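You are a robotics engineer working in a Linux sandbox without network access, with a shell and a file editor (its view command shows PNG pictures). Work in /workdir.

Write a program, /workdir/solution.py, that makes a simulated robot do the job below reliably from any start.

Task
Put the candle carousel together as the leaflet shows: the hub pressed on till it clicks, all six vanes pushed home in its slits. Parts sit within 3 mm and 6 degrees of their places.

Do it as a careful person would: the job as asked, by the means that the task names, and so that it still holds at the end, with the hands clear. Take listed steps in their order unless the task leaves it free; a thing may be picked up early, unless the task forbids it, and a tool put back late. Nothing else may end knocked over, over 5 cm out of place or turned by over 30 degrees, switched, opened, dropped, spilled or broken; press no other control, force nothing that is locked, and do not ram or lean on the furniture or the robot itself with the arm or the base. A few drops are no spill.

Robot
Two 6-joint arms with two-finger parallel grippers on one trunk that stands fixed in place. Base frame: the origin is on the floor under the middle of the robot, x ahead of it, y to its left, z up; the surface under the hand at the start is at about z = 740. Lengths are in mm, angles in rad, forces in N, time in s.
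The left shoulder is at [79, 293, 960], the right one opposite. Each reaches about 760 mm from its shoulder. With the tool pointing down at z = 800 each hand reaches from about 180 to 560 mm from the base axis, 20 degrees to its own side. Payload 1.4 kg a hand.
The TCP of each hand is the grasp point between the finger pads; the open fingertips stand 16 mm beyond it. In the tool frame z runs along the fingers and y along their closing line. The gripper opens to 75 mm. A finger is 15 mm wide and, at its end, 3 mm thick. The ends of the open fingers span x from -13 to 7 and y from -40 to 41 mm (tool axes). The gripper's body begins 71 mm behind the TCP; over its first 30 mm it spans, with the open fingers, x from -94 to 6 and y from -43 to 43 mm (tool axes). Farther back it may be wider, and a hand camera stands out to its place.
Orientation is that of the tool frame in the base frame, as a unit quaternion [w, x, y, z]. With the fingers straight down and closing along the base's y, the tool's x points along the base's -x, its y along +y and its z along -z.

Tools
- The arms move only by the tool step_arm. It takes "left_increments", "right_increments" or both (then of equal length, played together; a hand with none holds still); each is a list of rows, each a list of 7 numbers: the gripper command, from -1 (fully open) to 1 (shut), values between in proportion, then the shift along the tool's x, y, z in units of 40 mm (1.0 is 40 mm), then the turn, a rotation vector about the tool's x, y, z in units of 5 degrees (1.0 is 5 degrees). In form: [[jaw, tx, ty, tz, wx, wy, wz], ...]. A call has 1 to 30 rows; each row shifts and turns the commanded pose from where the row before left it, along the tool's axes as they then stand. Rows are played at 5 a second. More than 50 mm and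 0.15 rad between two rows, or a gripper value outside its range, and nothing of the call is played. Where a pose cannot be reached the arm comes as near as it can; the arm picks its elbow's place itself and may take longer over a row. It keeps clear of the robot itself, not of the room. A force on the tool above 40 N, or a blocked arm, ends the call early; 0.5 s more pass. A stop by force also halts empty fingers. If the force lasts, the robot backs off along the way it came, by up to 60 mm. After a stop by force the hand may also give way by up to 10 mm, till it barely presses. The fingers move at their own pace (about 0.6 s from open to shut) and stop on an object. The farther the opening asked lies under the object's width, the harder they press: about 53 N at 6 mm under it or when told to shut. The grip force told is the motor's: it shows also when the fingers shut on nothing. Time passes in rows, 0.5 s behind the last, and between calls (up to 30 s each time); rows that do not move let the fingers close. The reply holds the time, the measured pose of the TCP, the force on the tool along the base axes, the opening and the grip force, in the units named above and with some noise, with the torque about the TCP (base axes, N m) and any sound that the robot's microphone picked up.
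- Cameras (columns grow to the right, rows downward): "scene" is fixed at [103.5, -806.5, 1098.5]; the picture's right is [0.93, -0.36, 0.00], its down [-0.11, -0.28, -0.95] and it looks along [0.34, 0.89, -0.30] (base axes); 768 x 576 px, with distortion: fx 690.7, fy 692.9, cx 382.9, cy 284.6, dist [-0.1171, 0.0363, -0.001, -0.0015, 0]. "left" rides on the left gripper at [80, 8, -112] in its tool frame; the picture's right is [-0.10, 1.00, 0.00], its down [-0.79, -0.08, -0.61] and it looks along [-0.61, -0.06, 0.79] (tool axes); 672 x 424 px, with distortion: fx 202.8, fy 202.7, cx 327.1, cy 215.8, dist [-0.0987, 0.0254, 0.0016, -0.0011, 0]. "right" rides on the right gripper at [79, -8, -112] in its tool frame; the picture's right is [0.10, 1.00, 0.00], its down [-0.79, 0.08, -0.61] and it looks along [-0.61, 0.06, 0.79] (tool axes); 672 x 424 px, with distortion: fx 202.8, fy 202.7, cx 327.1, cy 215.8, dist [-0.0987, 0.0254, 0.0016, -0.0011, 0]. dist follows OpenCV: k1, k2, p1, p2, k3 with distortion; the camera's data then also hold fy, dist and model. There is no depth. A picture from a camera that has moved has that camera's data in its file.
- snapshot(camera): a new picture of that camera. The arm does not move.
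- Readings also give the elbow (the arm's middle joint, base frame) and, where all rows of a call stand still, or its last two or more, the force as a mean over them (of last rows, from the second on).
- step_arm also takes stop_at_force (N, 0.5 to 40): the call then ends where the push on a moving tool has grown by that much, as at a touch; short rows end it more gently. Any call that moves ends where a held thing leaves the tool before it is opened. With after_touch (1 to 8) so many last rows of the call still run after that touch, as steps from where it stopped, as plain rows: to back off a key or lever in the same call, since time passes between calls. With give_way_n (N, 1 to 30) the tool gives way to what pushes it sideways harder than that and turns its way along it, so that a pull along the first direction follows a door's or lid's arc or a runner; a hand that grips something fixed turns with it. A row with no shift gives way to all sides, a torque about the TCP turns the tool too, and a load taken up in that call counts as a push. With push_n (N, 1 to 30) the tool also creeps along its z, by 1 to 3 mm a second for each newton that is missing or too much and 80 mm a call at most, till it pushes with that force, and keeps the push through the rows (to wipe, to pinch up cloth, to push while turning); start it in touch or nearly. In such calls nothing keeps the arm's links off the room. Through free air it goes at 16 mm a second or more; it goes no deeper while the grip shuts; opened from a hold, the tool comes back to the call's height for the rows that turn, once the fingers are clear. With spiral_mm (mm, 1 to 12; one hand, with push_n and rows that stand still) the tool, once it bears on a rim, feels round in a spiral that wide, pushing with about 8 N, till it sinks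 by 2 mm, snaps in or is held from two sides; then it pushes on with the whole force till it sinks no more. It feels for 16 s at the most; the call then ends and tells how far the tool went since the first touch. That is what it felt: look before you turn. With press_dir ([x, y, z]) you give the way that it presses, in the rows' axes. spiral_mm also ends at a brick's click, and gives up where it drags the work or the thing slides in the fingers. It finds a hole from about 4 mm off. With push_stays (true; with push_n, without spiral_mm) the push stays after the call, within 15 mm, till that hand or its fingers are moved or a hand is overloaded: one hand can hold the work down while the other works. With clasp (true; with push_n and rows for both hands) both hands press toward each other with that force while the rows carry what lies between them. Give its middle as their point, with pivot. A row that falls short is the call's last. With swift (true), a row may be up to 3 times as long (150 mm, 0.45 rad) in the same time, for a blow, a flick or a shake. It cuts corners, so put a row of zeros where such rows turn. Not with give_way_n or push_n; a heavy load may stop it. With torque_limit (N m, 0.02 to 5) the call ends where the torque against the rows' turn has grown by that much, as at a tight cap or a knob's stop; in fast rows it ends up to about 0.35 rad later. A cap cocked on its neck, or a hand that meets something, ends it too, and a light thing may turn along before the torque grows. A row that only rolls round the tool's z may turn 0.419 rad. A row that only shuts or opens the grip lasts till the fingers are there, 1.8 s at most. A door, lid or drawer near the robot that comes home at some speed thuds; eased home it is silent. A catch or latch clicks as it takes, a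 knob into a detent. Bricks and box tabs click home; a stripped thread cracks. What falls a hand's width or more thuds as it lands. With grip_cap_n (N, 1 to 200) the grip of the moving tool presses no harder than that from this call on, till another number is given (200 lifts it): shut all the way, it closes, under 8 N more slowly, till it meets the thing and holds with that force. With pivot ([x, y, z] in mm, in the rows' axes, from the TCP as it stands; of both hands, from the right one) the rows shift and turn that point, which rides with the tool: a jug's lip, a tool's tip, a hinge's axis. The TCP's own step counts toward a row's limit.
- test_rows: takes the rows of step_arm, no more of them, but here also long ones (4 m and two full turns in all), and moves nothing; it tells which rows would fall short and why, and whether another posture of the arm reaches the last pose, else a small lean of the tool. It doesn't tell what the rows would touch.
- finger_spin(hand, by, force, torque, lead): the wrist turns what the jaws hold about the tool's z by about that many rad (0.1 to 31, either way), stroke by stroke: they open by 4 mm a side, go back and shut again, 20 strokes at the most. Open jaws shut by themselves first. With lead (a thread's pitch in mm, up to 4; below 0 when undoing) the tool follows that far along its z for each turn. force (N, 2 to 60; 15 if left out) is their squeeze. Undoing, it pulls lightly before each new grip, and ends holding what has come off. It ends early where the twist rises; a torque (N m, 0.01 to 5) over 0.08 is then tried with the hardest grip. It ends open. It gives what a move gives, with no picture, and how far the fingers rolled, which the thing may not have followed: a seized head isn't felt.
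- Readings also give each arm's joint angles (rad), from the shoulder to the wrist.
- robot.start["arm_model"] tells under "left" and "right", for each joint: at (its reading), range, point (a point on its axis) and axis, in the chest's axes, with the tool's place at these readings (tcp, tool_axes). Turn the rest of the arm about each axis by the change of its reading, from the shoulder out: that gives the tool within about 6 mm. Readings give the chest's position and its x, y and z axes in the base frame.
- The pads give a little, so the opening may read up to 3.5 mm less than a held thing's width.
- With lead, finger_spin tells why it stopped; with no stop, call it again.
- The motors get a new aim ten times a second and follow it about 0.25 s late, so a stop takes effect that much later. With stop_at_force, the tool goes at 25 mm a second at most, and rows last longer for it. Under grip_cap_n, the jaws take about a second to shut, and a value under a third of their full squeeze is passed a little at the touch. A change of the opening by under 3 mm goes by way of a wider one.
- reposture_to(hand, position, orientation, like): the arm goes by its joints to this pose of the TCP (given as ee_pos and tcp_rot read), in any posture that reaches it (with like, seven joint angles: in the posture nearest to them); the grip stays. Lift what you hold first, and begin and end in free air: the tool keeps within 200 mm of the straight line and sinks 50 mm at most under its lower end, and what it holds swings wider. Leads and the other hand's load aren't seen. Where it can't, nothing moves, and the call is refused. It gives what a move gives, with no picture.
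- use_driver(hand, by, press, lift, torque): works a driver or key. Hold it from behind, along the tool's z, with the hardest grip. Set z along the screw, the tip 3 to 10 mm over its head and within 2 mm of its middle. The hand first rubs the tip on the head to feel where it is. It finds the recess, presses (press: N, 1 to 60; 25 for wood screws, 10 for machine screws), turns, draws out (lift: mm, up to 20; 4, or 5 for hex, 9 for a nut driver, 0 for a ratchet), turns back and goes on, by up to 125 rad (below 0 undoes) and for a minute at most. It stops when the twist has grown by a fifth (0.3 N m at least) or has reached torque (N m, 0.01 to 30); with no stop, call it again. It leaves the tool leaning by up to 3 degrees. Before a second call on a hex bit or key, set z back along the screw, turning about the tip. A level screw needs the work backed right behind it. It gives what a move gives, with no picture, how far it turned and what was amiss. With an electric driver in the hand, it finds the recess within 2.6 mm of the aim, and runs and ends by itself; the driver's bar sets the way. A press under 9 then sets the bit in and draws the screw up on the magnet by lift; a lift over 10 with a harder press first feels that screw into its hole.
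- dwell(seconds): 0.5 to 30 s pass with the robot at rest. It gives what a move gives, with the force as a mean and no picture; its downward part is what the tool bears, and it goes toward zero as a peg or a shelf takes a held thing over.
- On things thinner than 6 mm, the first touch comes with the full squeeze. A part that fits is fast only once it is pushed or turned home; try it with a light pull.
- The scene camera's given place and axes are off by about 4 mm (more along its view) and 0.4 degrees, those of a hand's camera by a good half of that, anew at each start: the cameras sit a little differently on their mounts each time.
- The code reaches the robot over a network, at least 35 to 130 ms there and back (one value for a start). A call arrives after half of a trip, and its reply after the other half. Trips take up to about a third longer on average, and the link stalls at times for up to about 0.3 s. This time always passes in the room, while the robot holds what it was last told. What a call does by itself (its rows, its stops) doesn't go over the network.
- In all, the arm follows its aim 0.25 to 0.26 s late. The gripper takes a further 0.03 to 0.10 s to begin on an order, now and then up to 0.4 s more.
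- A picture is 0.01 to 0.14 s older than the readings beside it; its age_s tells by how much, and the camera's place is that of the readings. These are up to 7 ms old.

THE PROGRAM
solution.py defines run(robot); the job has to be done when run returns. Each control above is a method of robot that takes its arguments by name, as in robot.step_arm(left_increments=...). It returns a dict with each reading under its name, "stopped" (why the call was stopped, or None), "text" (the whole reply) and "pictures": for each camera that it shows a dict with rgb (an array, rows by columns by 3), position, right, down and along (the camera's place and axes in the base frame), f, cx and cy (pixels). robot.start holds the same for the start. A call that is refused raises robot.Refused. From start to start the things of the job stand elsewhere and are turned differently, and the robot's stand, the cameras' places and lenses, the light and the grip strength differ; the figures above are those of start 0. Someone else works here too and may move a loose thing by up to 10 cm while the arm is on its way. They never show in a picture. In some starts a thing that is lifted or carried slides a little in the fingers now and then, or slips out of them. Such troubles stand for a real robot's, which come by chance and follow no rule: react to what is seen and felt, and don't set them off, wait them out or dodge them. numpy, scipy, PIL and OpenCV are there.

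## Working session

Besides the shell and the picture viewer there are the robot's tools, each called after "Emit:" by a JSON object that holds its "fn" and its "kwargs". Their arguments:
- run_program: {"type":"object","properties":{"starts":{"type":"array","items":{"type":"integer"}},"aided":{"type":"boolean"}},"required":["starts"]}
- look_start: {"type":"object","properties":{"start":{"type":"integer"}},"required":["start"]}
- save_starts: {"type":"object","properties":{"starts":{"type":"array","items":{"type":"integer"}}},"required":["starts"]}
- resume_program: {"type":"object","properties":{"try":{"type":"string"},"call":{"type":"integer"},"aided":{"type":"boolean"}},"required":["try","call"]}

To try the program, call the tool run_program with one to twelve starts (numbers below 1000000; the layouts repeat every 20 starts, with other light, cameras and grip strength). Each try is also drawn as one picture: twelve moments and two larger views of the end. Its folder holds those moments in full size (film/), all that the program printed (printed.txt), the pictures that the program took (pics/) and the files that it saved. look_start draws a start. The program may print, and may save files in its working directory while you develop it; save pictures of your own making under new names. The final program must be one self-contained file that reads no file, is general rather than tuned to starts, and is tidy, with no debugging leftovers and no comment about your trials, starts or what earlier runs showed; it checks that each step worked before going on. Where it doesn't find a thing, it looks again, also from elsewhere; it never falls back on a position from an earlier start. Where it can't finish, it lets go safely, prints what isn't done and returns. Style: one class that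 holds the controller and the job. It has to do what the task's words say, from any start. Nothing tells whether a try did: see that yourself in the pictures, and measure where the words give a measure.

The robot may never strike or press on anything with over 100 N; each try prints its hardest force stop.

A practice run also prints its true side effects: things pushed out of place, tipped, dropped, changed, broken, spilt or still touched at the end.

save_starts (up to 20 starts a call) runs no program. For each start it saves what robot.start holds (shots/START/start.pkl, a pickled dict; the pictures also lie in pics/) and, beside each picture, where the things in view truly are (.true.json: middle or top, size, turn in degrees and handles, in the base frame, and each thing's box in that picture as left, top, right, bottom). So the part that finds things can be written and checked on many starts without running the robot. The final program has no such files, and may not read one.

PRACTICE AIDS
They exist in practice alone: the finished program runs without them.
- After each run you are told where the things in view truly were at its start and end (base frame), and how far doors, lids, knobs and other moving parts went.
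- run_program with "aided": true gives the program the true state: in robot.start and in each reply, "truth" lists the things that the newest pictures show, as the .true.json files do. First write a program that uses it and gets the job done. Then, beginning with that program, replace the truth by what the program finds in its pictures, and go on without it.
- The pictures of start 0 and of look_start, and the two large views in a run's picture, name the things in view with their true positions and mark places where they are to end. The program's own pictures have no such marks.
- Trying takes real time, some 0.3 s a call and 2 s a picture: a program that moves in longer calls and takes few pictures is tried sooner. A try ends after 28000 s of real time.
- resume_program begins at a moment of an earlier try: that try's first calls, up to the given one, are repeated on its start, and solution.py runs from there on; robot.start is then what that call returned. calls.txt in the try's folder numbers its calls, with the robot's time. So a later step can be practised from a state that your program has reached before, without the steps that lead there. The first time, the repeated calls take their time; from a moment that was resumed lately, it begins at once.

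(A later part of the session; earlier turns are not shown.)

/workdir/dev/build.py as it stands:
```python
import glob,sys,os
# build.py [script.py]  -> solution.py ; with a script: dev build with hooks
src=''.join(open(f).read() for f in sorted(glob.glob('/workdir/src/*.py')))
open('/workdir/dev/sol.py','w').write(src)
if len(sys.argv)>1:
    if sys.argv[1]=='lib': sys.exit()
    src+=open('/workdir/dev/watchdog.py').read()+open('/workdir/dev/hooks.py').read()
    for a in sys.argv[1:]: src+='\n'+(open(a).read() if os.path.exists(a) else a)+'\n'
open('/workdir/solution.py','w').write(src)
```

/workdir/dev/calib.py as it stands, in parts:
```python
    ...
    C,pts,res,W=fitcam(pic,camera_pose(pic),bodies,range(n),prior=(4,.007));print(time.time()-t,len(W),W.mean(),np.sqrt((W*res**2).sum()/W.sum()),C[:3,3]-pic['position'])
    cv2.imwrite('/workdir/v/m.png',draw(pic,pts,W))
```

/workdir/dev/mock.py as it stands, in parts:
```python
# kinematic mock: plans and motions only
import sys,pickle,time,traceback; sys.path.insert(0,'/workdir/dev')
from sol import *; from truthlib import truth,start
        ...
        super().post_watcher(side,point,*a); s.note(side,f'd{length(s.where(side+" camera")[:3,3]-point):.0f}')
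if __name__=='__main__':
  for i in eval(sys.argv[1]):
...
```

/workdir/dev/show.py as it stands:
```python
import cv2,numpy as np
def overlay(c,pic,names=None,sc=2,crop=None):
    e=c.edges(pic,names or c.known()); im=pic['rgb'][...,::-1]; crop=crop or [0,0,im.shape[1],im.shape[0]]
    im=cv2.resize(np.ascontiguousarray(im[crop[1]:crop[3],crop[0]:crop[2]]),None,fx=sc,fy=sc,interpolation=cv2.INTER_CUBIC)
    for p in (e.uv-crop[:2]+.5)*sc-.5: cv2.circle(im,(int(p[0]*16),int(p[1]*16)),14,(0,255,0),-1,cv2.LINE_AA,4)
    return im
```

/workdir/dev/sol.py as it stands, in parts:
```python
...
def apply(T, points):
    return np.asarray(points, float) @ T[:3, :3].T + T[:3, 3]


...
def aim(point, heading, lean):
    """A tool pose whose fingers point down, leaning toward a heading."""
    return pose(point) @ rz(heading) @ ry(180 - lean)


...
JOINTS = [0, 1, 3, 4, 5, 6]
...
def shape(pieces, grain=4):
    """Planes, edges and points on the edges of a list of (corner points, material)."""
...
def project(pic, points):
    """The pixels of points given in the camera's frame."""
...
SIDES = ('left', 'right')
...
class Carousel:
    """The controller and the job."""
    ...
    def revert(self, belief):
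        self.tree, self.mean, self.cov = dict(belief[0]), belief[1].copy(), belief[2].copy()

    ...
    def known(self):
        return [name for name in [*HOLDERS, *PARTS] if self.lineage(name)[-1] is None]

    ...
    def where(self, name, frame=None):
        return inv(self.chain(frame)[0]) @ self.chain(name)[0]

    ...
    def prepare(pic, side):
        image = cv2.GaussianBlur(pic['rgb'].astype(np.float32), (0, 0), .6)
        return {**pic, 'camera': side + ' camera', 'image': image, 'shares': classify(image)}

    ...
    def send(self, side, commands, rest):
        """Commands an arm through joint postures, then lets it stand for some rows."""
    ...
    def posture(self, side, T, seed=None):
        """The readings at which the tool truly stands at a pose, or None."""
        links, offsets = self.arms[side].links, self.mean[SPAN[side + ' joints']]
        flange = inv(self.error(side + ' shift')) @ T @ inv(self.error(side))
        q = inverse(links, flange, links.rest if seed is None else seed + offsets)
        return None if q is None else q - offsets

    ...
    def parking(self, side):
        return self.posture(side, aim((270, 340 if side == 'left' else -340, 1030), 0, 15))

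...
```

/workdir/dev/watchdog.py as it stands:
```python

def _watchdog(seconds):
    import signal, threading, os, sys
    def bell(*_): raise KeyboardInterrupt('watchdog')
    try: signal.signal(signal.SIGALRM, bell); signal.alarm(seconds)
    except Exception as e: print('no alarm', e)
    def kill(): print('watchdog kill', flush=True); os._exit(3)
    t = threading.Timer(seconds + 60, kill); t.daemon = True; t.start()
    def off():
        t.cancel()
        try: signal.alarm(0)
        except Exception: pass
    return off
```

```bash
cd /workdir; ls runs/005_start0 | grep -v lk_ | tr '\n' ' '; cut -c1-230 runs/005_start0/log.txt; tail -3 runs/005_start0/calls.txt | cut -c1-200
```

```text
calls.txt ck_0004_pickspindle.pkl ck_0018_placespindle.pkl ck_0037_pushspindle.pkl ck_0062_pickarch.pkl ck_0081_placearch.pkl ck_0109_pusharch.pkl ck_0147_pickhub.pkl ck_0148_end.pkl film film.png log.txt pics printed.txt rec.pkl solution.py [1 t5]   travel left [ 349.8  210.8 1020. ] head -14 lean 18 leeway 0.37
[2 t5]   find block True [392.1 279.  740.    0.    0.  -99.7]
[2 t5]   find base True [411.8  28.3 740.   -0.    0.   81.8]
[2 t5]   look l ar:142/85 ba:181/89 bl:99/93 fi:13/92 hu:59/76 sp:145/88  
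[3 t16]   travel right [ 349.8 -209.9 1019.2] head 14 lean 18 leeway 0.37
[4 t16]   find rest True [ 406.4 -249.1  740.    -0.     0.   -99. ]
[4 t16]   look r ar:54/81 ba:179/89 bl:75/91 hu:41/76 re:333/89 sp:84/88 va1:47/92 va2:33/92 va3:31/92 va4:30/93 va5:39/91 va6:32/91  
[4 t16] ===== pick spindle real 32
[5 t24]   travel right [ 269.6 -340.1 1031.1] head 0 lean 15 leeway 0.23
[6 t29]   travel left [393.6 312.1 923.3] head 5 lean 20 leeway 0.78
[7 t29]   look l ar:142/88 ba:152/85 bl:130/92 ca1:12/92 hu:85/71 re:21/73 sp:223/86  
[8 t32]   steer 1 [-1.5 -0.7 -0.6] 0.3deg
[9 t32]   look l ar:146/90 ba:125/84 bl:127/94 ca1:13/92 hu:95/76 sp:252/86  
[12 t36]   steer 3 [0.3 0.3 0.2] 0.3deg
[13 t36]   look l ar:145/90 ba:118/85 bl:133/94 hu:105/76 sp:285/85  
[18 t42]   look l ar:154/87 ba:118/85 bl:112/93 hu:95/75 sp:273/84  | sp [285.2  37.6 126.7] true[-1.2 -3.8 -0.7] tilt0
[18 t42] ===== place spindle real 72
[19 t54]   travel left [414.3  27.8 911.7] head -35 lean 20 leeway 0.66
[20 t54]   look l ar:31/89 ba:271/89 bl:26/84 re:285/77 sp:264/88 va1:23/90 va2:19/92 va3:22/89 va4:12/92 va6:14/90  | sp [  2.9  -0.8 129.1] true[-0.7 -1.  -1.1] tilt1
[21 t65]   travel right [ 431.9 -114.5  834.1] head 30 lean 65 leeway 0.50
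[22 t65]   look r ar:42/80 ba:216/48 bl:20/75 hu:48/83 re:150/81 sp:178/84 va2:58/86 va3:73/85 LOST ba | sp [  2.2  -1.7 127.9] true[-0.  -0.1 -0.9] tilt1
[23 t68]   steer 1 [-0.3  0.5  0.6] 0.1deg
[24 t68]   look l ar:22/91 ba:286/61 bl:27/83 re:160/78 sp:264/86 va1:20/91  | sp [  3.4   1.4 120.2] true[ 1.4  1.1 -0.2] tilt0
[25 t68]   look r ar:24/73 ba:204/66 bl:15/71 hu:47/84 re:155/82 sp:178/84 va2:58/86 va3:73/84  | sp [  3.4   1.6 120.3] true[ 1.4  0.9 -0.3] tilt0
[30 t75]   steer 5 [ 1.4 -1.4  1.3] 0.5deg
[31 t75]   look l ar:18/94 ba:286/73 bl:26/84 re:163/80 sp:265/86 va1:19/92  | sp [  1.7  -0.9 114.9] true[0.4 0.1 0.1] tilt0
[32 t75]   look r ar:48/77 ba:211/66 bl:12/84 hu:48/83 re:157/82 sp:182/84 va2:61/87 va3:73/84  | sp [  1.6  -1.  114.9] true[0.5 0.2 0.1] tilt0
[37 t81]   steer 5 [-1.3  1.2 -1.3] 0.1deg
[37 t81] ===== push spindle real 151
[56 t100]   push 16.7/1.4@0(5) 14.3/0.5@2(4) 12.1/1.1@2(2) 10.3/1.4@2(4) 7.6/0.8@2(2) 6.9/2.2@0(2) 5.8/1.4@0(2) 4.6/1.5@0(2) 3.0/1.1@0(2) 1.6/1.7@0(1) 0.7/1.4@0(3) 0.6/1.5@0(3) 0.2/1.3@2(7) 0.3/1.0@4(8) -0.4/0.5@6(9) -0.6/1.3@6(10
[57 t100]   look l ar:18/92 ba:325/81 bl:30/82 re:182/76 sp:260/87 va1:19/92  | sp [ 0.5  0.2 95.2] true[-0.5 -0.2 -0.2] tilt0
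[58 t100]   look r ar:61/77 ba:184/65 bl:21/74 hu:46/86 re:147/80 sp:175/85 va2:55/88 va3:69/84  | sp [ 0.1 -0.1 94.8] true[-0.1  0.1  0.2] tilt0
[61 t106]   look l ar:51/89 ba:299/87 bl:26/85 re:147/80 sp:236/89 va1:20/91  | sp [ 0.2  0.1 95. ] true[-0.2 -0.1  0. ] tilt0
[62 t106]   look r ar:67/81 ba:179/66 bl:21/74 hu:46/87 re:150/79 sp:188/86 va2:55/88 va3:69/85  | sp [-0.  -0.  94.8] true[0.  0.  0.2] tilt0
[62 t106] ===== pick arch real 201
[64 t116]   travel right [ 272.9 -339.1 1030.2] head -1 lean 16 leeway 0.23
[66 t129]   travel left [432.2 219.4 846.2] head -9 lean 60 leeway 0.40
[67 t129]   look l ar:278/90 ba:105/63 bl:116/93 hu:116/85 sp:207/84  | sp [-0.1  0.1 94.9] true[ 0.1 -0.1  0.1] tilt0
[68 t132]   steer 1 [-0.3 -0.2  0.8] 0.2deg
[69 t132]   look l ar:338/85 ba:95/60 bl:111/92 hu:116/84 sp:174/84  | sp [-0.   0.  94.9] true[ 0.  -0.   0.1] tilt0
[70 t135]   steer 1 [-0.3 -0.3 -0.1] 0.2deg
[71 t135]   look l ar:356/53 ba:91/59 bl:99/92 hu:151/79 sp:131/82 LOST ar | sp [-0.1  0.  94.8] true[ 0.1 -0.   0.2] tilt0
[76 t142]   steer 5 [-0.8  0.8 -0.6] 0.3deg
[81 t147]   look l ar:359/81 ba:103/74 bl:131/94 hu:31/94 sp:90/83  | ar [241.3 -52.8 113.6] true[-1.1 -3.4  0.4] tilt11
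[81 t147] ===== place arch real 265
[82 t160]   travel left [396.6 -19.4 887.5] head -8 lean 67 leeway 0.74
[83 t160]   look l ar:358/85 ba:107/82 bl:15/81 re:150/70 sp:274/87 va2:18/88 va3:30/85 va6:17/90  | ar [  0.9   0.2 147.5] true[-0.1  0.8 -0.5] tilt4
[84 t168]   travel right [503.1 -52.7 976.1] head 45 lean 50 leeway 1.14
[85 t168]   look r ar:123/72 ba:68/79 bl:45/91 sp:47/84  | ar [  0.9   0.9 147.5] true[-0.   0.2 -1.5] tilt4
[95 t181]   steer 10 [ 0.5 -0.5  0.3] 0.3deg
[96 t181]   look l ar:343/80 ba:106/81 bl:16/81 re:130/71 sp:298/86 va2:14/79 va3:29/85 va6:17/88  | ar [  1.3  -0.6 139. ] true[-0.3  0.7  0. ] tilt0
[97 t181]   look r ar:129/73 ba:61/81 bl:45/91 sp:32/86  | ar [  1.2  -0.5 139. ] true[-0.2  0.6 -0. ] tilt0
[102 t187]   steer 5 [0.6 0.2 0.9] 0.7deg
[103 t187]   look l ar:342/80 ba:117/81 bl:18/85 re:132/70 sp:315/87 va2:15/85 va3:29/85 va6:17/83  | ar [ -0.3   0.  133.1] true[ 0.2  1.  -0.1] tilt0
[104 t187]   look r ar:125/75 ba:66/79 bl:48/91 sp:35/87  | ar [ -0.4   0.1 133.1] true[ 0.3  0.9 -0.1] tilt0
[109 t194]   steer 5 [-0.2  0.3 -0.7] 0.4deg
[109 t194] ===== push arch real 360
[141 t227]   push 43.5/1.2@0(2) 40.8/1.1@0(2) 37.2/1.0@0(2) 34.0/0.6@0(2) 31.0/0.8@0(3) 28.4/0.3@0(2) 25.1/0.5@0(3) 22.8/0.3@0(2) 19.8/0.8@0(3) 15.5/2.1@0(3) 12.6/0.8@0(2) 11.4/0.9@0(4) 10.6/1.6@0(5) 10.2/1.4@0(5) 8.8/0.9@2(3) 6.4
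[142 t227]   look l ar:283/79 ba:197/50 bl:19/68 re:51/67 sp:251/82 va3:31/78 va6:21/81 LOST ba | ar [ 0.1 -1.6 84.5] true[ 0.   0.6 -0.5] tilt1
[143 t227]   look r ar:65/74 ba:57/80 bl:66/88 ca1:15/64 hu:38/88 sp:32/49 LOST sp | ar [ 0.1 -1.7 84.4] true[-0.   0.7 -0.4] tilt1
[146 t234]   look l ar:324/86 ba:200/53 bl:28/86 re:61/68 sp:221/82 va3:28/80 va6:17/72 LOST ba | ar [ 0.1 -0.3 84.3] true[-0.1  0.3 -0.3] tilt0
[147 t234]   look r ar:60/77 ba:51/79 bl:80/91 ca1:15/82 ca2:17/82 fi:14/91 hu:37/88 sp:35/84  | ar [ 0.1 -0.6 84.3] true[-0.1  0.6 -0.3] tilt0
[147 t234] ===== pick hub real 445
[148 t242]   travel right [ 270.1 -339.5 1030.8] head 0 lean 15 leeway 0.24
[148 t242] EXC Trouble('the left hand has no free way')
[148 t242] ===== end real 455
146 233.7 s snapshot
147 235.0 s snapshot
148 241.6 s step_arm
```

View /workdir/runs/005_start0/film.png

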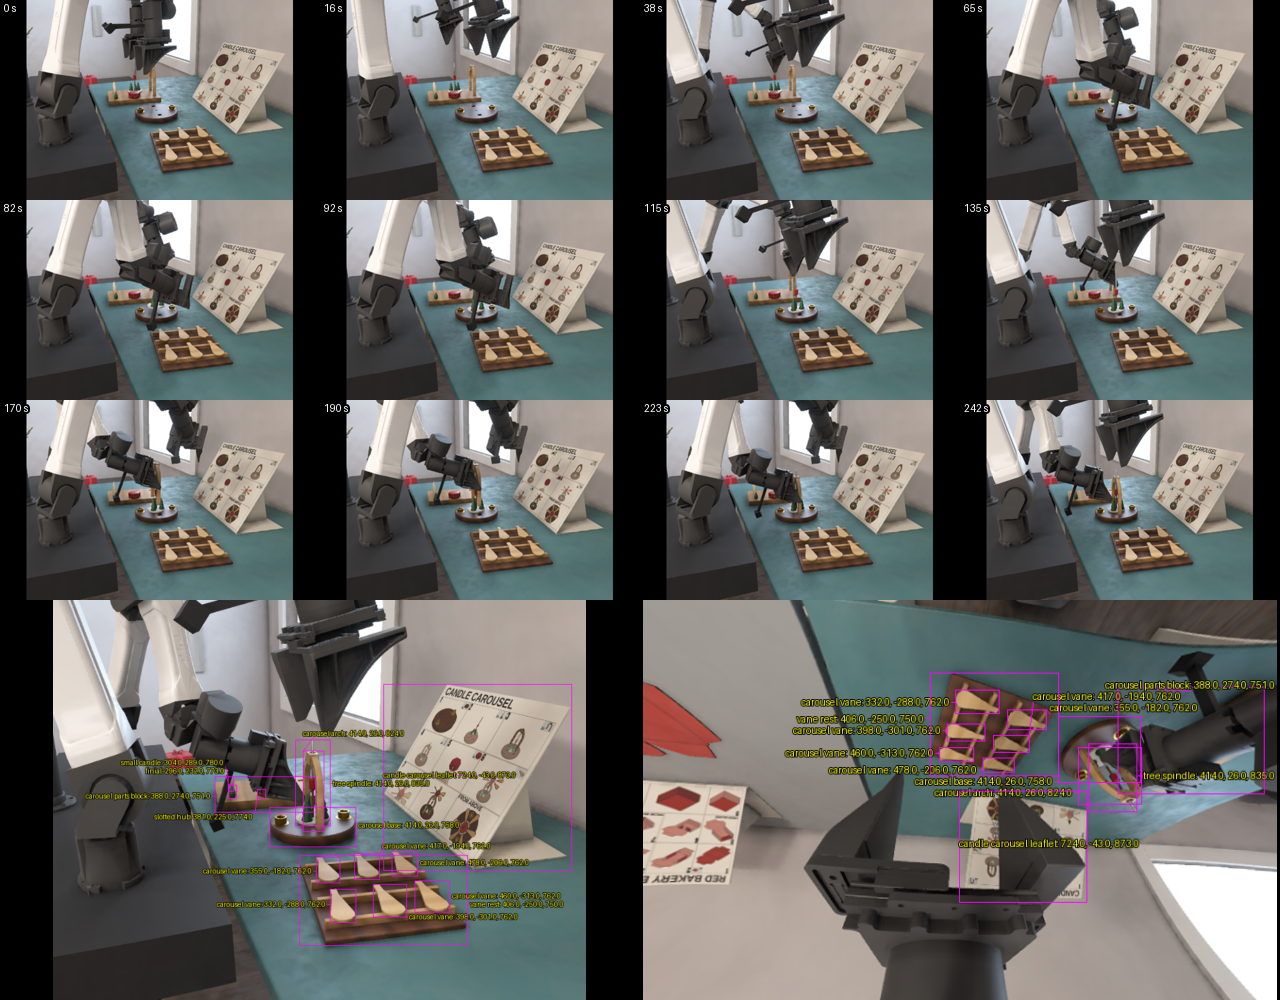

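```bash
cd /workdir; cat >> dev/show.py <<'E'
import pickle,sys,glob
sys.path.insert(0,'/workdir/dev')
def load(run,call,when='after'):
    import sol
    st=pickle.load(open(sorted(glob.glob(run+'/ck_*.pkl'))[0],'rb'))
    class R: start=st['start']
    c=load.c=getattr(load,'c',None) or sol.Carousel(R)
    d=pickle.load(open(f'{run}/lk_{call:04d}.pkl','rb')); c.revert(d[when]); c.arms=d['arms']; c.now.update(d['now']); side=d['pic']['camera'].split()[0]
    f=glob.glob(f'{run}/pics/{call:03d}_{side}.png') or glob.glob(f'{run}/pics/{call-st.get("first_call",0):03d}_{side}.png')
    pic=c.prepare({**d['pic'],'rgb':cv2.imread(f[0])[...,::-1].copy()},side); c.truth=d['truth']
    return c,pic
def ck(f):
    import sol
    st=pickle.load(open(f,'rb'))
    class R: start=st.pop('start')
    c=sol.Carousel(R); now=st.pop('now'); c.__dict__.update(st); c.now.update(now); return c
if __name__=='__main__':
    # show.py run scale cols raw(0/1/2) call[:name[:w:h]]...
    from sol import *
    run,sc,cols,raw=sys.argv[1],float(sys.argv[2]),int(sys.argv[3]),int(sys.argv[4]); ims=[]
    for a in sys.argv[5:]:
        a=a.split(':'); c,pic=load(run,int(a[0])); crop=None
        if len(a)>1:
            n=a[1].replace('_',' '); w,h=map(int,a[2:4]) if len(a)>2 else (200,150)
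            p=project(pic,apply(c.where(n,pic['camera']),c.forms[n.split()[0]].centre if n not in SIDES else [0,0,0])).astype(int)
            x,y=np.clip(p[0]-w//2,0,672-w),np.clip(p[1]-h//2,0,424-h); crop=[x,y,x+w,y+h]
        for names in [[c.known()+list(SIDES)],[['base_']],[['base_'],c.known()+list(SIDES)]][raw]:
            im=overlay(c,pic,names,sc,crop); cv2.putText(im,a[0],(3,14),0,.5,(0,255,255),1); ims.append(im)
    H=max(i.shape[0] for i in ims);W=max(i.shape[1] for i in ims); ims=[np.pad(i,((0,H-i.shape[0]),(0,W-i.shape[1]),(0,0))) for i in ims]
    while len(ims)%cols: ims.append(0*ims[0])
    cv2.imwrite('/workdir/v/m.png',np.vstack([np.hstack(ims[i:i+cols]) for i in range(0,len(ims),cols)]))
E
python3 dev/show.py runs/005_start0 2.6 2 2 58:base:280:110 146:base:280:150 71:left:280:150; python3 - <<'E'
import pickle,numpy as np
np.set_printoptions(precision=1,suppress=True,linewidth=220,sign=' ')
R=pickle.load(open('/workdir/runs/005_start0/rec.pkl','rb'))
for r in R:
    if 23<=r['call']<=38 or 86<=r['call']<=102: print(r['call'],'ask',1e3*(r['path'][-1]-r['q0']).clip(-.05,.05),'got',1e3*(r['q']-r['q0']).clip(-.05,.05),'lag',1e3*(r['cmd']-r['q']))
print(R[-2]['stick']*1e3,R[-2]['sag']*1e3)
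E
```

```text
23 ask [ -9.4 -22.7  50.  -50.  -31.5 -39. ] got [ -9.9 -27.7  50.  -50.  -31.7 -39.5] lag [-0.4 -2.4 -0.8 -4.8 -3.3 -3. ]
26 ask [  5.8  20.   -4.2 -13.4   7.7  18.9] got [  6.3  16.  -10.  -12.3   7.2  15.4] lag [ 1.   2.6  0.3 -6.3  2.7  7.4]
27 ask [-0.4  4.1  5.7 -1.   0.6  3.5] got [-0.2  2.1 11.1 -7.5 -0.3  5.1] lag [-0.8  3.8 -4.9  0.5  3.5  5.1]
28 ask [-0.2  2.  -5.3  6.5  0.9 -1.6] got [-0.9  4.8 -5.1 13.4  0.3 -2.1] lag [-0.1  0.6 -2.5  3.2  3.9 -3.9]
29 ask [ 0.7 -2.7 -0.2 -6.9  0.7  0.4] got [ 2.6 -2.  -3.5 -0.6  1.4  2.2] lag [-0.8 -4.8  0.8 -7.2  3.1  3.7]
30 ask [-1.9 -0.7  3.3 -6.3 -0.7 -1.7] got [ -1.5  -3.7   3.9 -10.7  -1.8  -5. ] lag [-1.1 -1.6 -2.9 -1.4 -1.6 -0.7]
33 ask [ 4.7  9.9 -5.1  2.3  4.8 12.6] got [ 2.3 12.8 -5.   9.9  2.3 12. ] lag [ 2.   0.7 -2.7  0.5  5.7  4.6]
34 ask [ 2.4 -2.9 -0.  -7.6  2.6  0.5] got [ 2.4  0.1 -6.5 -1.5  1.9  0. ] lag [ 1.5 -5.1  3.8 -8.4  5.9  5. ]
35 ask [-0.  -2.9  6.5 -6.1  0.8  0.5] got [-0.7 -2.2  1.  -7.8  4.3  3.9] lag [ 2.2 -5.2  2.8 -5.4  2.3  1.4]
36 ask [ 0.7 -0.7  5.5  1.8 -3.5 -3.5] got [ 1.  -0.5 -0.2  9.1 -4.4 -5.9] lag [ 1.2 -5.2  7.4 -3.9 -3.2 -1.3]
37 ask [-0.3 -0.1  5.7 -7.3  0.9  2.4] got [  0.2  -3.3  15.7 -12.2   1.9   2. ] lag [ 0.8 -2.  -3.7 -0.9  2.   2.5]
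38 ask [-0.5  5.8 -0.7 -7.1 -1.   0.4] got [-0.9  5.5 -7.9 -2.2 -3.7 -0.1] lag [-0.9  0.9  1.1 -7.1 -0.6  2.9]
89 ask [ 15.4  50.   41.6 -50.   50.  -30. ] got [ 14.1  50.   40.6 -50.   41.1 -23.4] lag [  3.1   2.7   4.2 -20.9  12.2  -5.7]
93 ask [  1.3   2.3   1.3 -31.3   9.7  -7.3] got [  3.8   7.5   2.8 -17.7  12.2  -7.1] lag [  0.3  -3.    2.5 -12.2   7.8  -4.5]
94 ask [ -2.6  -5.3  -1.4 -13.7  -2.5  -0.3] got [ -7.   -3.2  -4.2 -10.8  -2.3  -1.6] lag [ 1.6 -8.2  2.3 -9.5  5.1 -3.2]
95 ask [ 4.4 -2.   3.  -3.3 -0.3  1.1] got [  4.2   0.6   1.6 -10.2   0.6  -0.1] lag [  1.  -10.4   4.1  -2.    4.3   5. ]
98 ask [  2.9  19.6   1.9 -17.4   0.2   3.9] got [  3.5  18.4   2.1 -11.4  -2.2   4.1] lag [ 0.4 -2.8  3.6 -9.4  7.6  4.5]
99 ask [-0.6  1.3 -0.1 -6.5  2.3 -0.6] got [-0.9 -0.6 -0.3 -0.2  2.3 -0.1] lag [  0.5  -1.1   3.9 -14.6   8.2  -5.2]
100 ask [ 0.2  1.9  0.2 -6.4 -0.1 -0.6] got [-1.8  0.8 -1.6 -6.8 -0.2 -2. ] lag [  2.5  -0.3   5.5 -12.9   8.3  -3.7]
101 ask [ 2.   1.2  2.   0.2  0.1  1.3] got [ 3.4  2.6 -0.3 -0.2  4.  10. ] lag [ -0.9  -2.    5.9 -12.6   4.3  -3. ]
102 ask [-1.5 -1.4  2.3  0.3 -4.  -8.8] got [-2.3 -1.1  0.1 -2.9 -0.2 -3. ] lag [ 0.8 -8.8  7.7 -9.8  1.4 -9.9]
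[ 0.3  4.6  0.9  7.6  2.5  5. ] [ 2.7 -3.7  5.4 -4.6  5.1  0.3]Traceback (most recent call last):
  File "/workdir/dev/show.py", line 28, in <module>
    a=a.split(':'); c,pic=load(run,int(a[0])); crop=None
                          ~~~~^^^^^^^^^^^^^^^
  File "/workdir/dev/show.py", line 16, in load
    pic=c.prepare({**d['pic'],'rgb':cv2.imread(f[0])[...,::-1].copy()},side); c.truth=d['truth']
                                               ~^^^
IndexError: list index out of range
```

View /workdir/v/m.png

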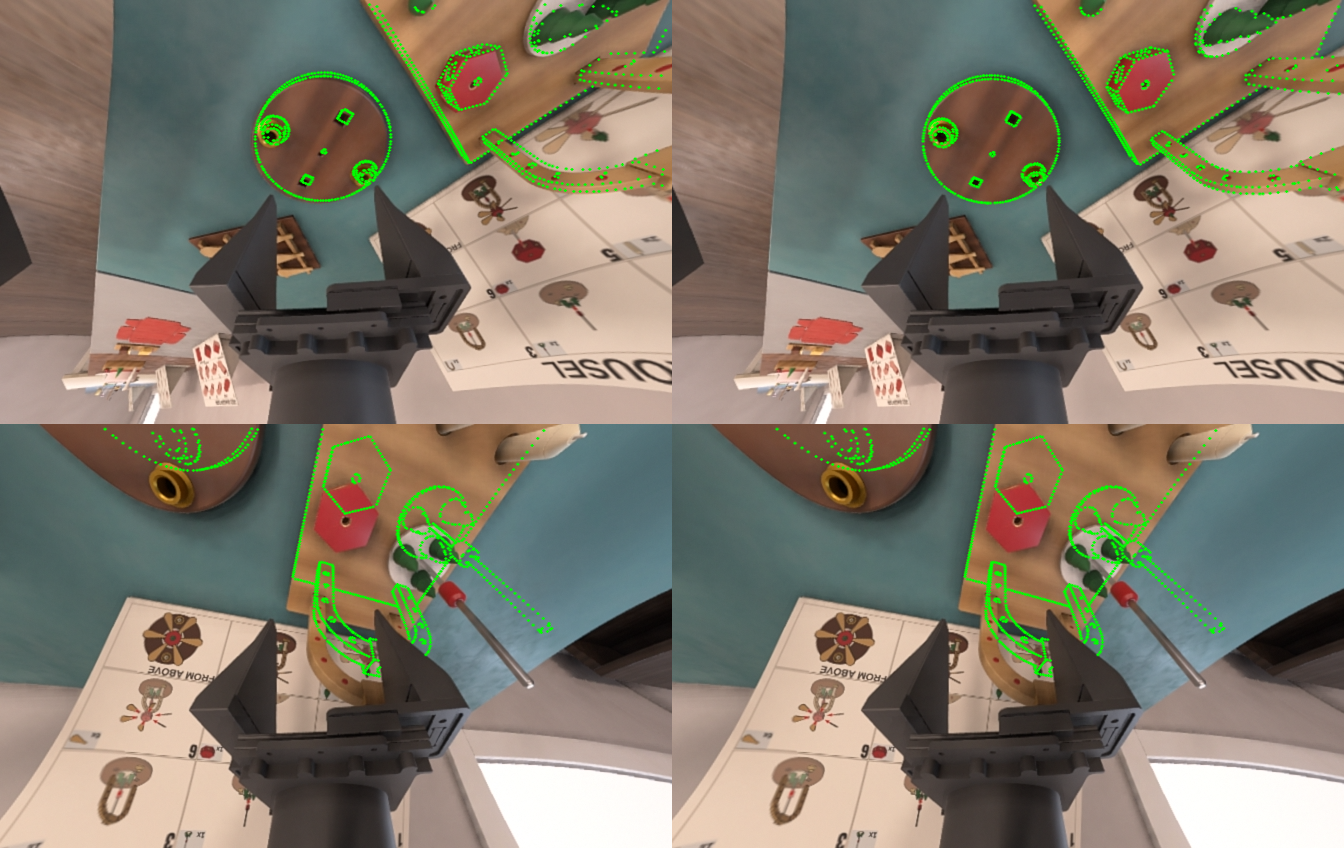

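```bash
cd /workdir; ls runs/005_start0/pics | grep png | tr '\n' ' '; ls runs/005_start0 | grep lk_ | head -5; cat > /tmp/s.py <<'E'
def script(c):
    s='left'; a=c.arms[s]; c.send('right',np.linspace(c.arms['right'].q,c.parking('right'),15),1)
    q0=c.posture(s,aim((420,150,990),-30,25)); c.send(s,np.linspace(a.q,q0,12),0); out=[]
    def rec(tag): out.append((tag,c.now['time_s'],a.command.copy(),a.q.copy(),np.array(c.now['left_joint angles'])[JOINTS],c.now['left_ee_pos']))
    rec('arrive')
    for k in range(3): c.send(s,[],1); rec('hold')
    for j in (1,2,3):
        for d in (3,6,9,12,9,6,3,0,-3,-6,0):
            c.send(s,[q0+np.eye(6)[j]*d*1e-3],0); rec(f'j{j}')
        c.send(s,[],2); rec('hold')
    for d in (15,0,15,0):
        c.send(s,[q0+np.array([1,1,-1,1,1,1])*d*1e-3],0); rec('all')
        for k in range(2): c.send(s,[],1); rec('hold')
    for d in (2,4,6,8,10,12,10,8,6,4,2,0):
        c.send(s,[q0+np.array([1,1,-1,1,1,1])*d*1e-3],0); rec('all')
    pickle.dump((q0,out),open('steps.pkl','wb'))
E
python3 dev/build.py /tmp/s.py
```

```text
000_left.png 000_right.png 000_scene.png 002_left.png 006_right.png 010_left.png 013_left.png 017_left.png 023_left.png 026_left.png 029_right.png 031_left.png 032_right.png 039_left.png 040_right.png 070_left.png 071_right.png 075_left.png 076_right.png 083_left.png 085_left.png 087_left.png 099_left.png 102_left.png 104_right.png 117_left.png 118_right.png 124_left.png 125_right.png 167_left.png 168_right.png 171_left.png 172_right.png lk_0002.pkl
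lk_0004.pkl
lk_0007.pkl
lk_0009.pkl
lk_0013.pkl
```

Emit:
{"fn": "run_program", "kwargs": {"starts": [0]}}

```text
start 0: the program ran to its end; ended at 59 s after 65 calls; force stops 0; side effects: none; picture: runs/006_start0/film.png
truly, at the start (base frame, mm): carousel base middle [414.0, 26.0, 758.0], turned -96.0 degrees; tree spindle middle [408.0, 312.0, 834.0], turned -98.0 degrees; carousel arch middle [482.0, 261.0, 824.0], turned -98.0 degrees; finial middle [296.0, 232.0, 773.0], turned -98.0 degrees; small candle middle [312.0, 346.0, 780.0], turned -98.0 degrees; small candle middle [304.0, 289.0, 780.0], turned -98.0 degrees; carousel vane middle [355.0, -182.0, 762.0], turned -99.0 degrees; carousel vane middle [332.0, -288.0, 762.0], turned -102.0 degrees; carousel vane middle [417.0, -194.0, 762.0], turned -101.0 degrees; carousel vane middle [398.0, -301.0, 762.0], turned -98.0 degrees; carousel vane middle [478.0, -206.0, 762.0], turned -103.0 degrees; carousel vane middle [460.0, -313.0, 762.0], turned -100.0 degrees; slotted hub middle [381.0, 225.0, 774.0], turned -98.0 degrees; carousel parts block middle [388.0, 274.0, 751.0], turned -98.0 degrees; vane rest middle [406.0, -250.0, 750.0], turned -101.0 degrees; candle carousel leaflet middle [724.0, -43.0, 873.0], turned -98.0 degrees
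truly, at the end (base frame, mm): carousel base middle [414.0, 26.0, 758.0], turned -96.0 degrees; tree spindle middle [408.0, 312.0, 834.0], turned -98.0 degrees; carousel arch middle [482.0, 261.0, 824.0], turned -98.0 degrees; finial middle [296.0, 232.0, 773.0], turned -98.0 degrees; small candle middle [312.0, 346.0, 780.0], turned -98.0 degrees; small candle middle [304.0, 289.0, 780.0], turned -98.0 degrees; carousel vane middle [355.0, -182.0, 762.0], turned -99.0 degrees; carousel vane middle [332.0, -288.0, 762.0], turned -102.0 degrees; carousel vane middle [417.0, -194.0, 762.0], turned -101.0 degrees; carousel vane middle [398.0, -301.0, 762.0], turned -98.0 degrees; carousel vane middle [478.0, -206.0, 762.0], turned -103.0 degrees; carousel vane middle [460.0, -313.0, 762.0], turned -100.0 degrees; slotted hub middle [381.0, 225.0, 774.0], turned -98.0 degrees; carousel parts block middle [388.0, 274.0, 751.0], turned -98.0 degrees; vane rest middle [406.0, -250.0, 750.0], turned -101.0 degrees; candle carousel leaflet middle [724.0, -43.0, 873.0], turned -98.0 degrees
calls 65 sim 58.5 real 61
```

```bash
cd /workdir; python3 - <<'E'
import pickle,numpy as np
np.set_printoptions(precision=0,suppress=True,linewidth=220,sign=' ',formatter={'float':lambda v:f'{v:3.0f}'})
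q0,out=pickle.load(open('/workdir/runs/006_start0/steps.pkl','rb'))
for tag,t,c,q,qr,p in out: print(tag[:4].ljust(4),1e3*(c-q0),1e3*(q-q0),np.round(np.array(p)-out[0][5],1).tolist())
E
sed -i 's|f=glob.glob(f.{run}/pics/{call:03d}_{side}.png.) or .*|k=sorted(glob.glob(run+"/lk_*.pkl")).index(f"{run}/lk_{call:04d}.pkl"); f=sorted([x for x in glob.glob(run+"/pics/*.png") if "/000_" not in x],key=lambda x:int(x.split("/")[-1].split("_")[0]))[k:]|' dev/show.py; python3 dev/show.py runs/005_start0 2.6 2 2 58:base:280:110 146:base:280:150 71:left:280:150
```

```text
arri [  0   0   0   0   0   0] [ -4   1   4   4   1   1] [0.0, 0.0, 0.0]
hold [  0   0   0   0   0   0] [ -4   1   4   3   1   1] [0.1, 0.0, 0.0]
hold [  0   0   0   0   0   0] [ -4   1   4   3   1   1] [0.1, 0.0, 0.0]
hold [  0   0   0   0   0   0] [ -4   0   4   3   1   1] [0.1, 0.0, 0.1]
j1   [  0   3   0   0   0   0] [ -4   1   4  -1   1   1] [0.9, -0.4, 0.0]
j1   [  0   6   0   0   0   0] [ -3   3   5  -2   1  -0] [1.0, -0.8, -0.7]
j1   [  0   9   0   0   0   0] [ -0   3   6  -2   1  -0] [0.4, -1.7, -1.2]
j1   [  0  12   0   0   0   0] [  0   3   9  -4   1   1] [-0.1, -1.8, -2.2]
j1   [  0   9   0   0   0   0] [ -0   3   9  -4   1  -0] [0.0, -1.6, -2.1]
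j1   [  0   6   0   0   0   0] [ -1   3   9  -3   1  -0] [0.1, -1.3, -1.8]
j1   [  0   3   0   0   0   0] [ -2   3  -0  -2   1  -0] [2.0, -1.8, 0.8]
j1   [  0   0   0   0   0   0] [ -2   2   3  -3   1  -0] [1.5, -1.4, 0.4]
j1   [  0  -3   0   0   0   0] [ -1   3  -3  -0   1  -0] [2.0, -2.1, 1.7]
j1   [  0  -6   0   0   0   0] [ -0  -8   6  -6   1  -0] [0.8, -1.9, 3.0]
j1   [  0   0   0   0   0   0] [ -1  -1  -0   1   1  -0] [0.9, -1.7, 2.1]
hold [  0   0   0   0   0   0] [ -1  -2   1   1   1  -0] [0.9, -1.5, 2.2]
j2   [  0   0   3   0   0   0] [  0  -2   6  -0   1  -0] [-0.3, -1.8, 0.5]
j2   [  0   0   6   0   0   0] [ -1  -3  10  -1   1  -0] [-0.9, -0.8, -0.2]
j2   [  0   0   9   0   0   0] [ -0  -3  11  -1   1  -0] [-1.0, -1.1, -0.5]
j2   [  0   0  12   0   0   0] [ -1  -2  14  -1   1  -0] [-1.6, -0.6, -1.8]
j2   [  0   0   9   0   0   0] [ -1  -2  12  -1   1  -0] [-1.2, -0.8, -1.3]
j2   [  0   0   6   0   0   0] [ -2   2   2   2   1  -0] [0.3, -1.1, 0.3]
j2   [  0   0   3   0   0   0] [  0   1   2   2   1  -0] [0.1, -1.8, 0.4]
j2   [  0   0   0   0   0   0] [ -0  -2   6  -3   1  -0] [0.4, -1.7, 0.7]
j2   [  0   0  -3   0   0   0] [  1  -2  -1  -0   1  -0] [1.1, -2.7, 2.7]
j2   [  0   0  -6   0   0   0] [  0  -1  -6  -0   1  -0] [2.3, -2.7, 4.0]
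j2   [  0   0   0   0   0   0] [ -1  -4   6  -3   1  -0] [0.5, -1.4, 1.4]
hold [  0   0   0   0   0   0] [ -1  -4   6  -3   1  -0] [0.6, -1.5, 1.6]
j3   [  0   0   0   3   0   0] [ -0  -4   6  -3   1  -0] [0.4, -1.7, 1.6]
j3   [  0   0   0   6   0   0] [  0  -1  -1   7   1  -0] [-0.3, -1.6, 2.0]
j3   [  0   0   0   9   0   0] [  1  -2   1   6   1  -0] [-0.7, -1.8, 1.9]
j3   [  0   0   0  12   0   0] [ -0  -3   8   6   1  -0] [-1.8, -0.8, 0.1]
j3   [  0   0   0   9   0   0] [  2  -2   4   6   1  -0] [-1.2, -1.9, 0.9]
j3   [  0   0   0   6   0   0] [  0   1   0   6   1  -0] [-0.3, -1.8, 1.1]
j3   [  0   0   0   3   0   0] [  1   3  -5   4   1  -0] [1.1, -2.4, 1.9]
j3   [  0   0   0   0   0   0] [  1   4  -5   5   1  -1] [1.0, -2.4, 1.7]
j3   [  0   0   0  -3   0   0] [  1  -2   6  -4   1   1] [0.5, -2.4, 0.8]
j3   [  0   0   0  -6   0   0] [  1  -1   2  -4   1  -0] [1.4, -2.6, 1.7]
j3   [  0   0   0   0   0   0] [  2  -3   4  -2   3   1] [0.4, -2.5, 1.8]
hold [  0   0   0   0   0   0] [  1  -2   3  -2   1  -0] [0.7, -2.4, 1.9]
all  [ 15  15 -15  15  15  15] [ 16  12 -13  10  15  15] [0.0, -6.8, 0.6]
hold [ 15  15 -15  15  15  15] [ 17  12 -13  10  15  15] [0.0, -6.9, 0.7]
hold [ 15  15 -15  15  15  15] [ 17  12 -13  10  15  15] [0.0, -6.9, 0.7]
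all  [  0   0   0   0   0   0] [  3   2  -1   4   5   8] [0.1, -2.5, 1.1]
hold [  0   0   0   0   0   0] [  2   2  -1   5   5   8] [0.2, -2.3, 1.1]
hold [  0   0   0   0   0   0] [  2   2  -1   5   5   8] [0.2, -2.3, 1.1]
all  [ 15  15 -15  15  15  15] [ 17  12 -14  14  16  14] [-0.6, -6.6, 0.8]
hold [ 15  15 -15  15  15  15] [ 17  12 -14  14  15  14] [-0.7, -6.7, 0.7]
hold [ 15  15 -15  15  15  15] [ 17  12 -14  14  15  14] [-0.7, -6.7, 0.7]
all  [  0   0   0   0   0   0] [  3   6  -7  10   6   8] [0.1, -2.7, 1.1]
hold [  0   0   0   0   0   0] [  3   6  -7  10   6   8] [0.1, -2.6, 1.1]
hold [  0   0   0   0   0   0] [  3   6  -7  10   6   8] [0.1, -2.6, 1.1]
all  [  2   2  -2   2   2   2] [  3   6  -7  10   6   8] [0.1, -2.6, 1.1]
all  [  4   4  -4   4   4   4] [  4   3  -3   9   6   8] [-0.6, -2.7, 1.1]
all  [  6   6  -6   6   6   6] [  6   3  -2   7   6   8] [-0.8, -3.2, 0.6]
all  [  8   8  -8   8   8   8] [  7   7  -6   9   8   8] [-0.2, -3.8, 0.6]
all  [ 10  10 -10  10  10  10] [  7   7  -8   8   6   8] [0.3, -4.3, 1.0]
all  [ 12  12 -12  12  12  12] [  9   6  -7   9   6   8] [-0.4, -4.9, 1.1]
all  [ 10  10 -10  10  10  10] [  9   6  -7   9   6   8] [-0.4, -4.9, 1.1]
all  [  8   8  -8   8   8   8] [  9   6  -7   9   6   8] [-0.4, -4.9, 1.1]
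all  [  6   6  -6   6   6   6] [  6   7  -8   8   6   8] [0.4, -4.0, 1.3]
all  [  4   4  -4   4   4   4] [  5   7  -8   8   6   8] [0.7, -3.4, 1.2]
all  [  2   2  -2   2   2   2] [  5   7  -8   8   6   8] [0.7, -3.4, 1.3]
all  [  0   0   0   0   0   0] [  3   1   2   1   6  -0] [0.2, -2.0, 0.4]
```

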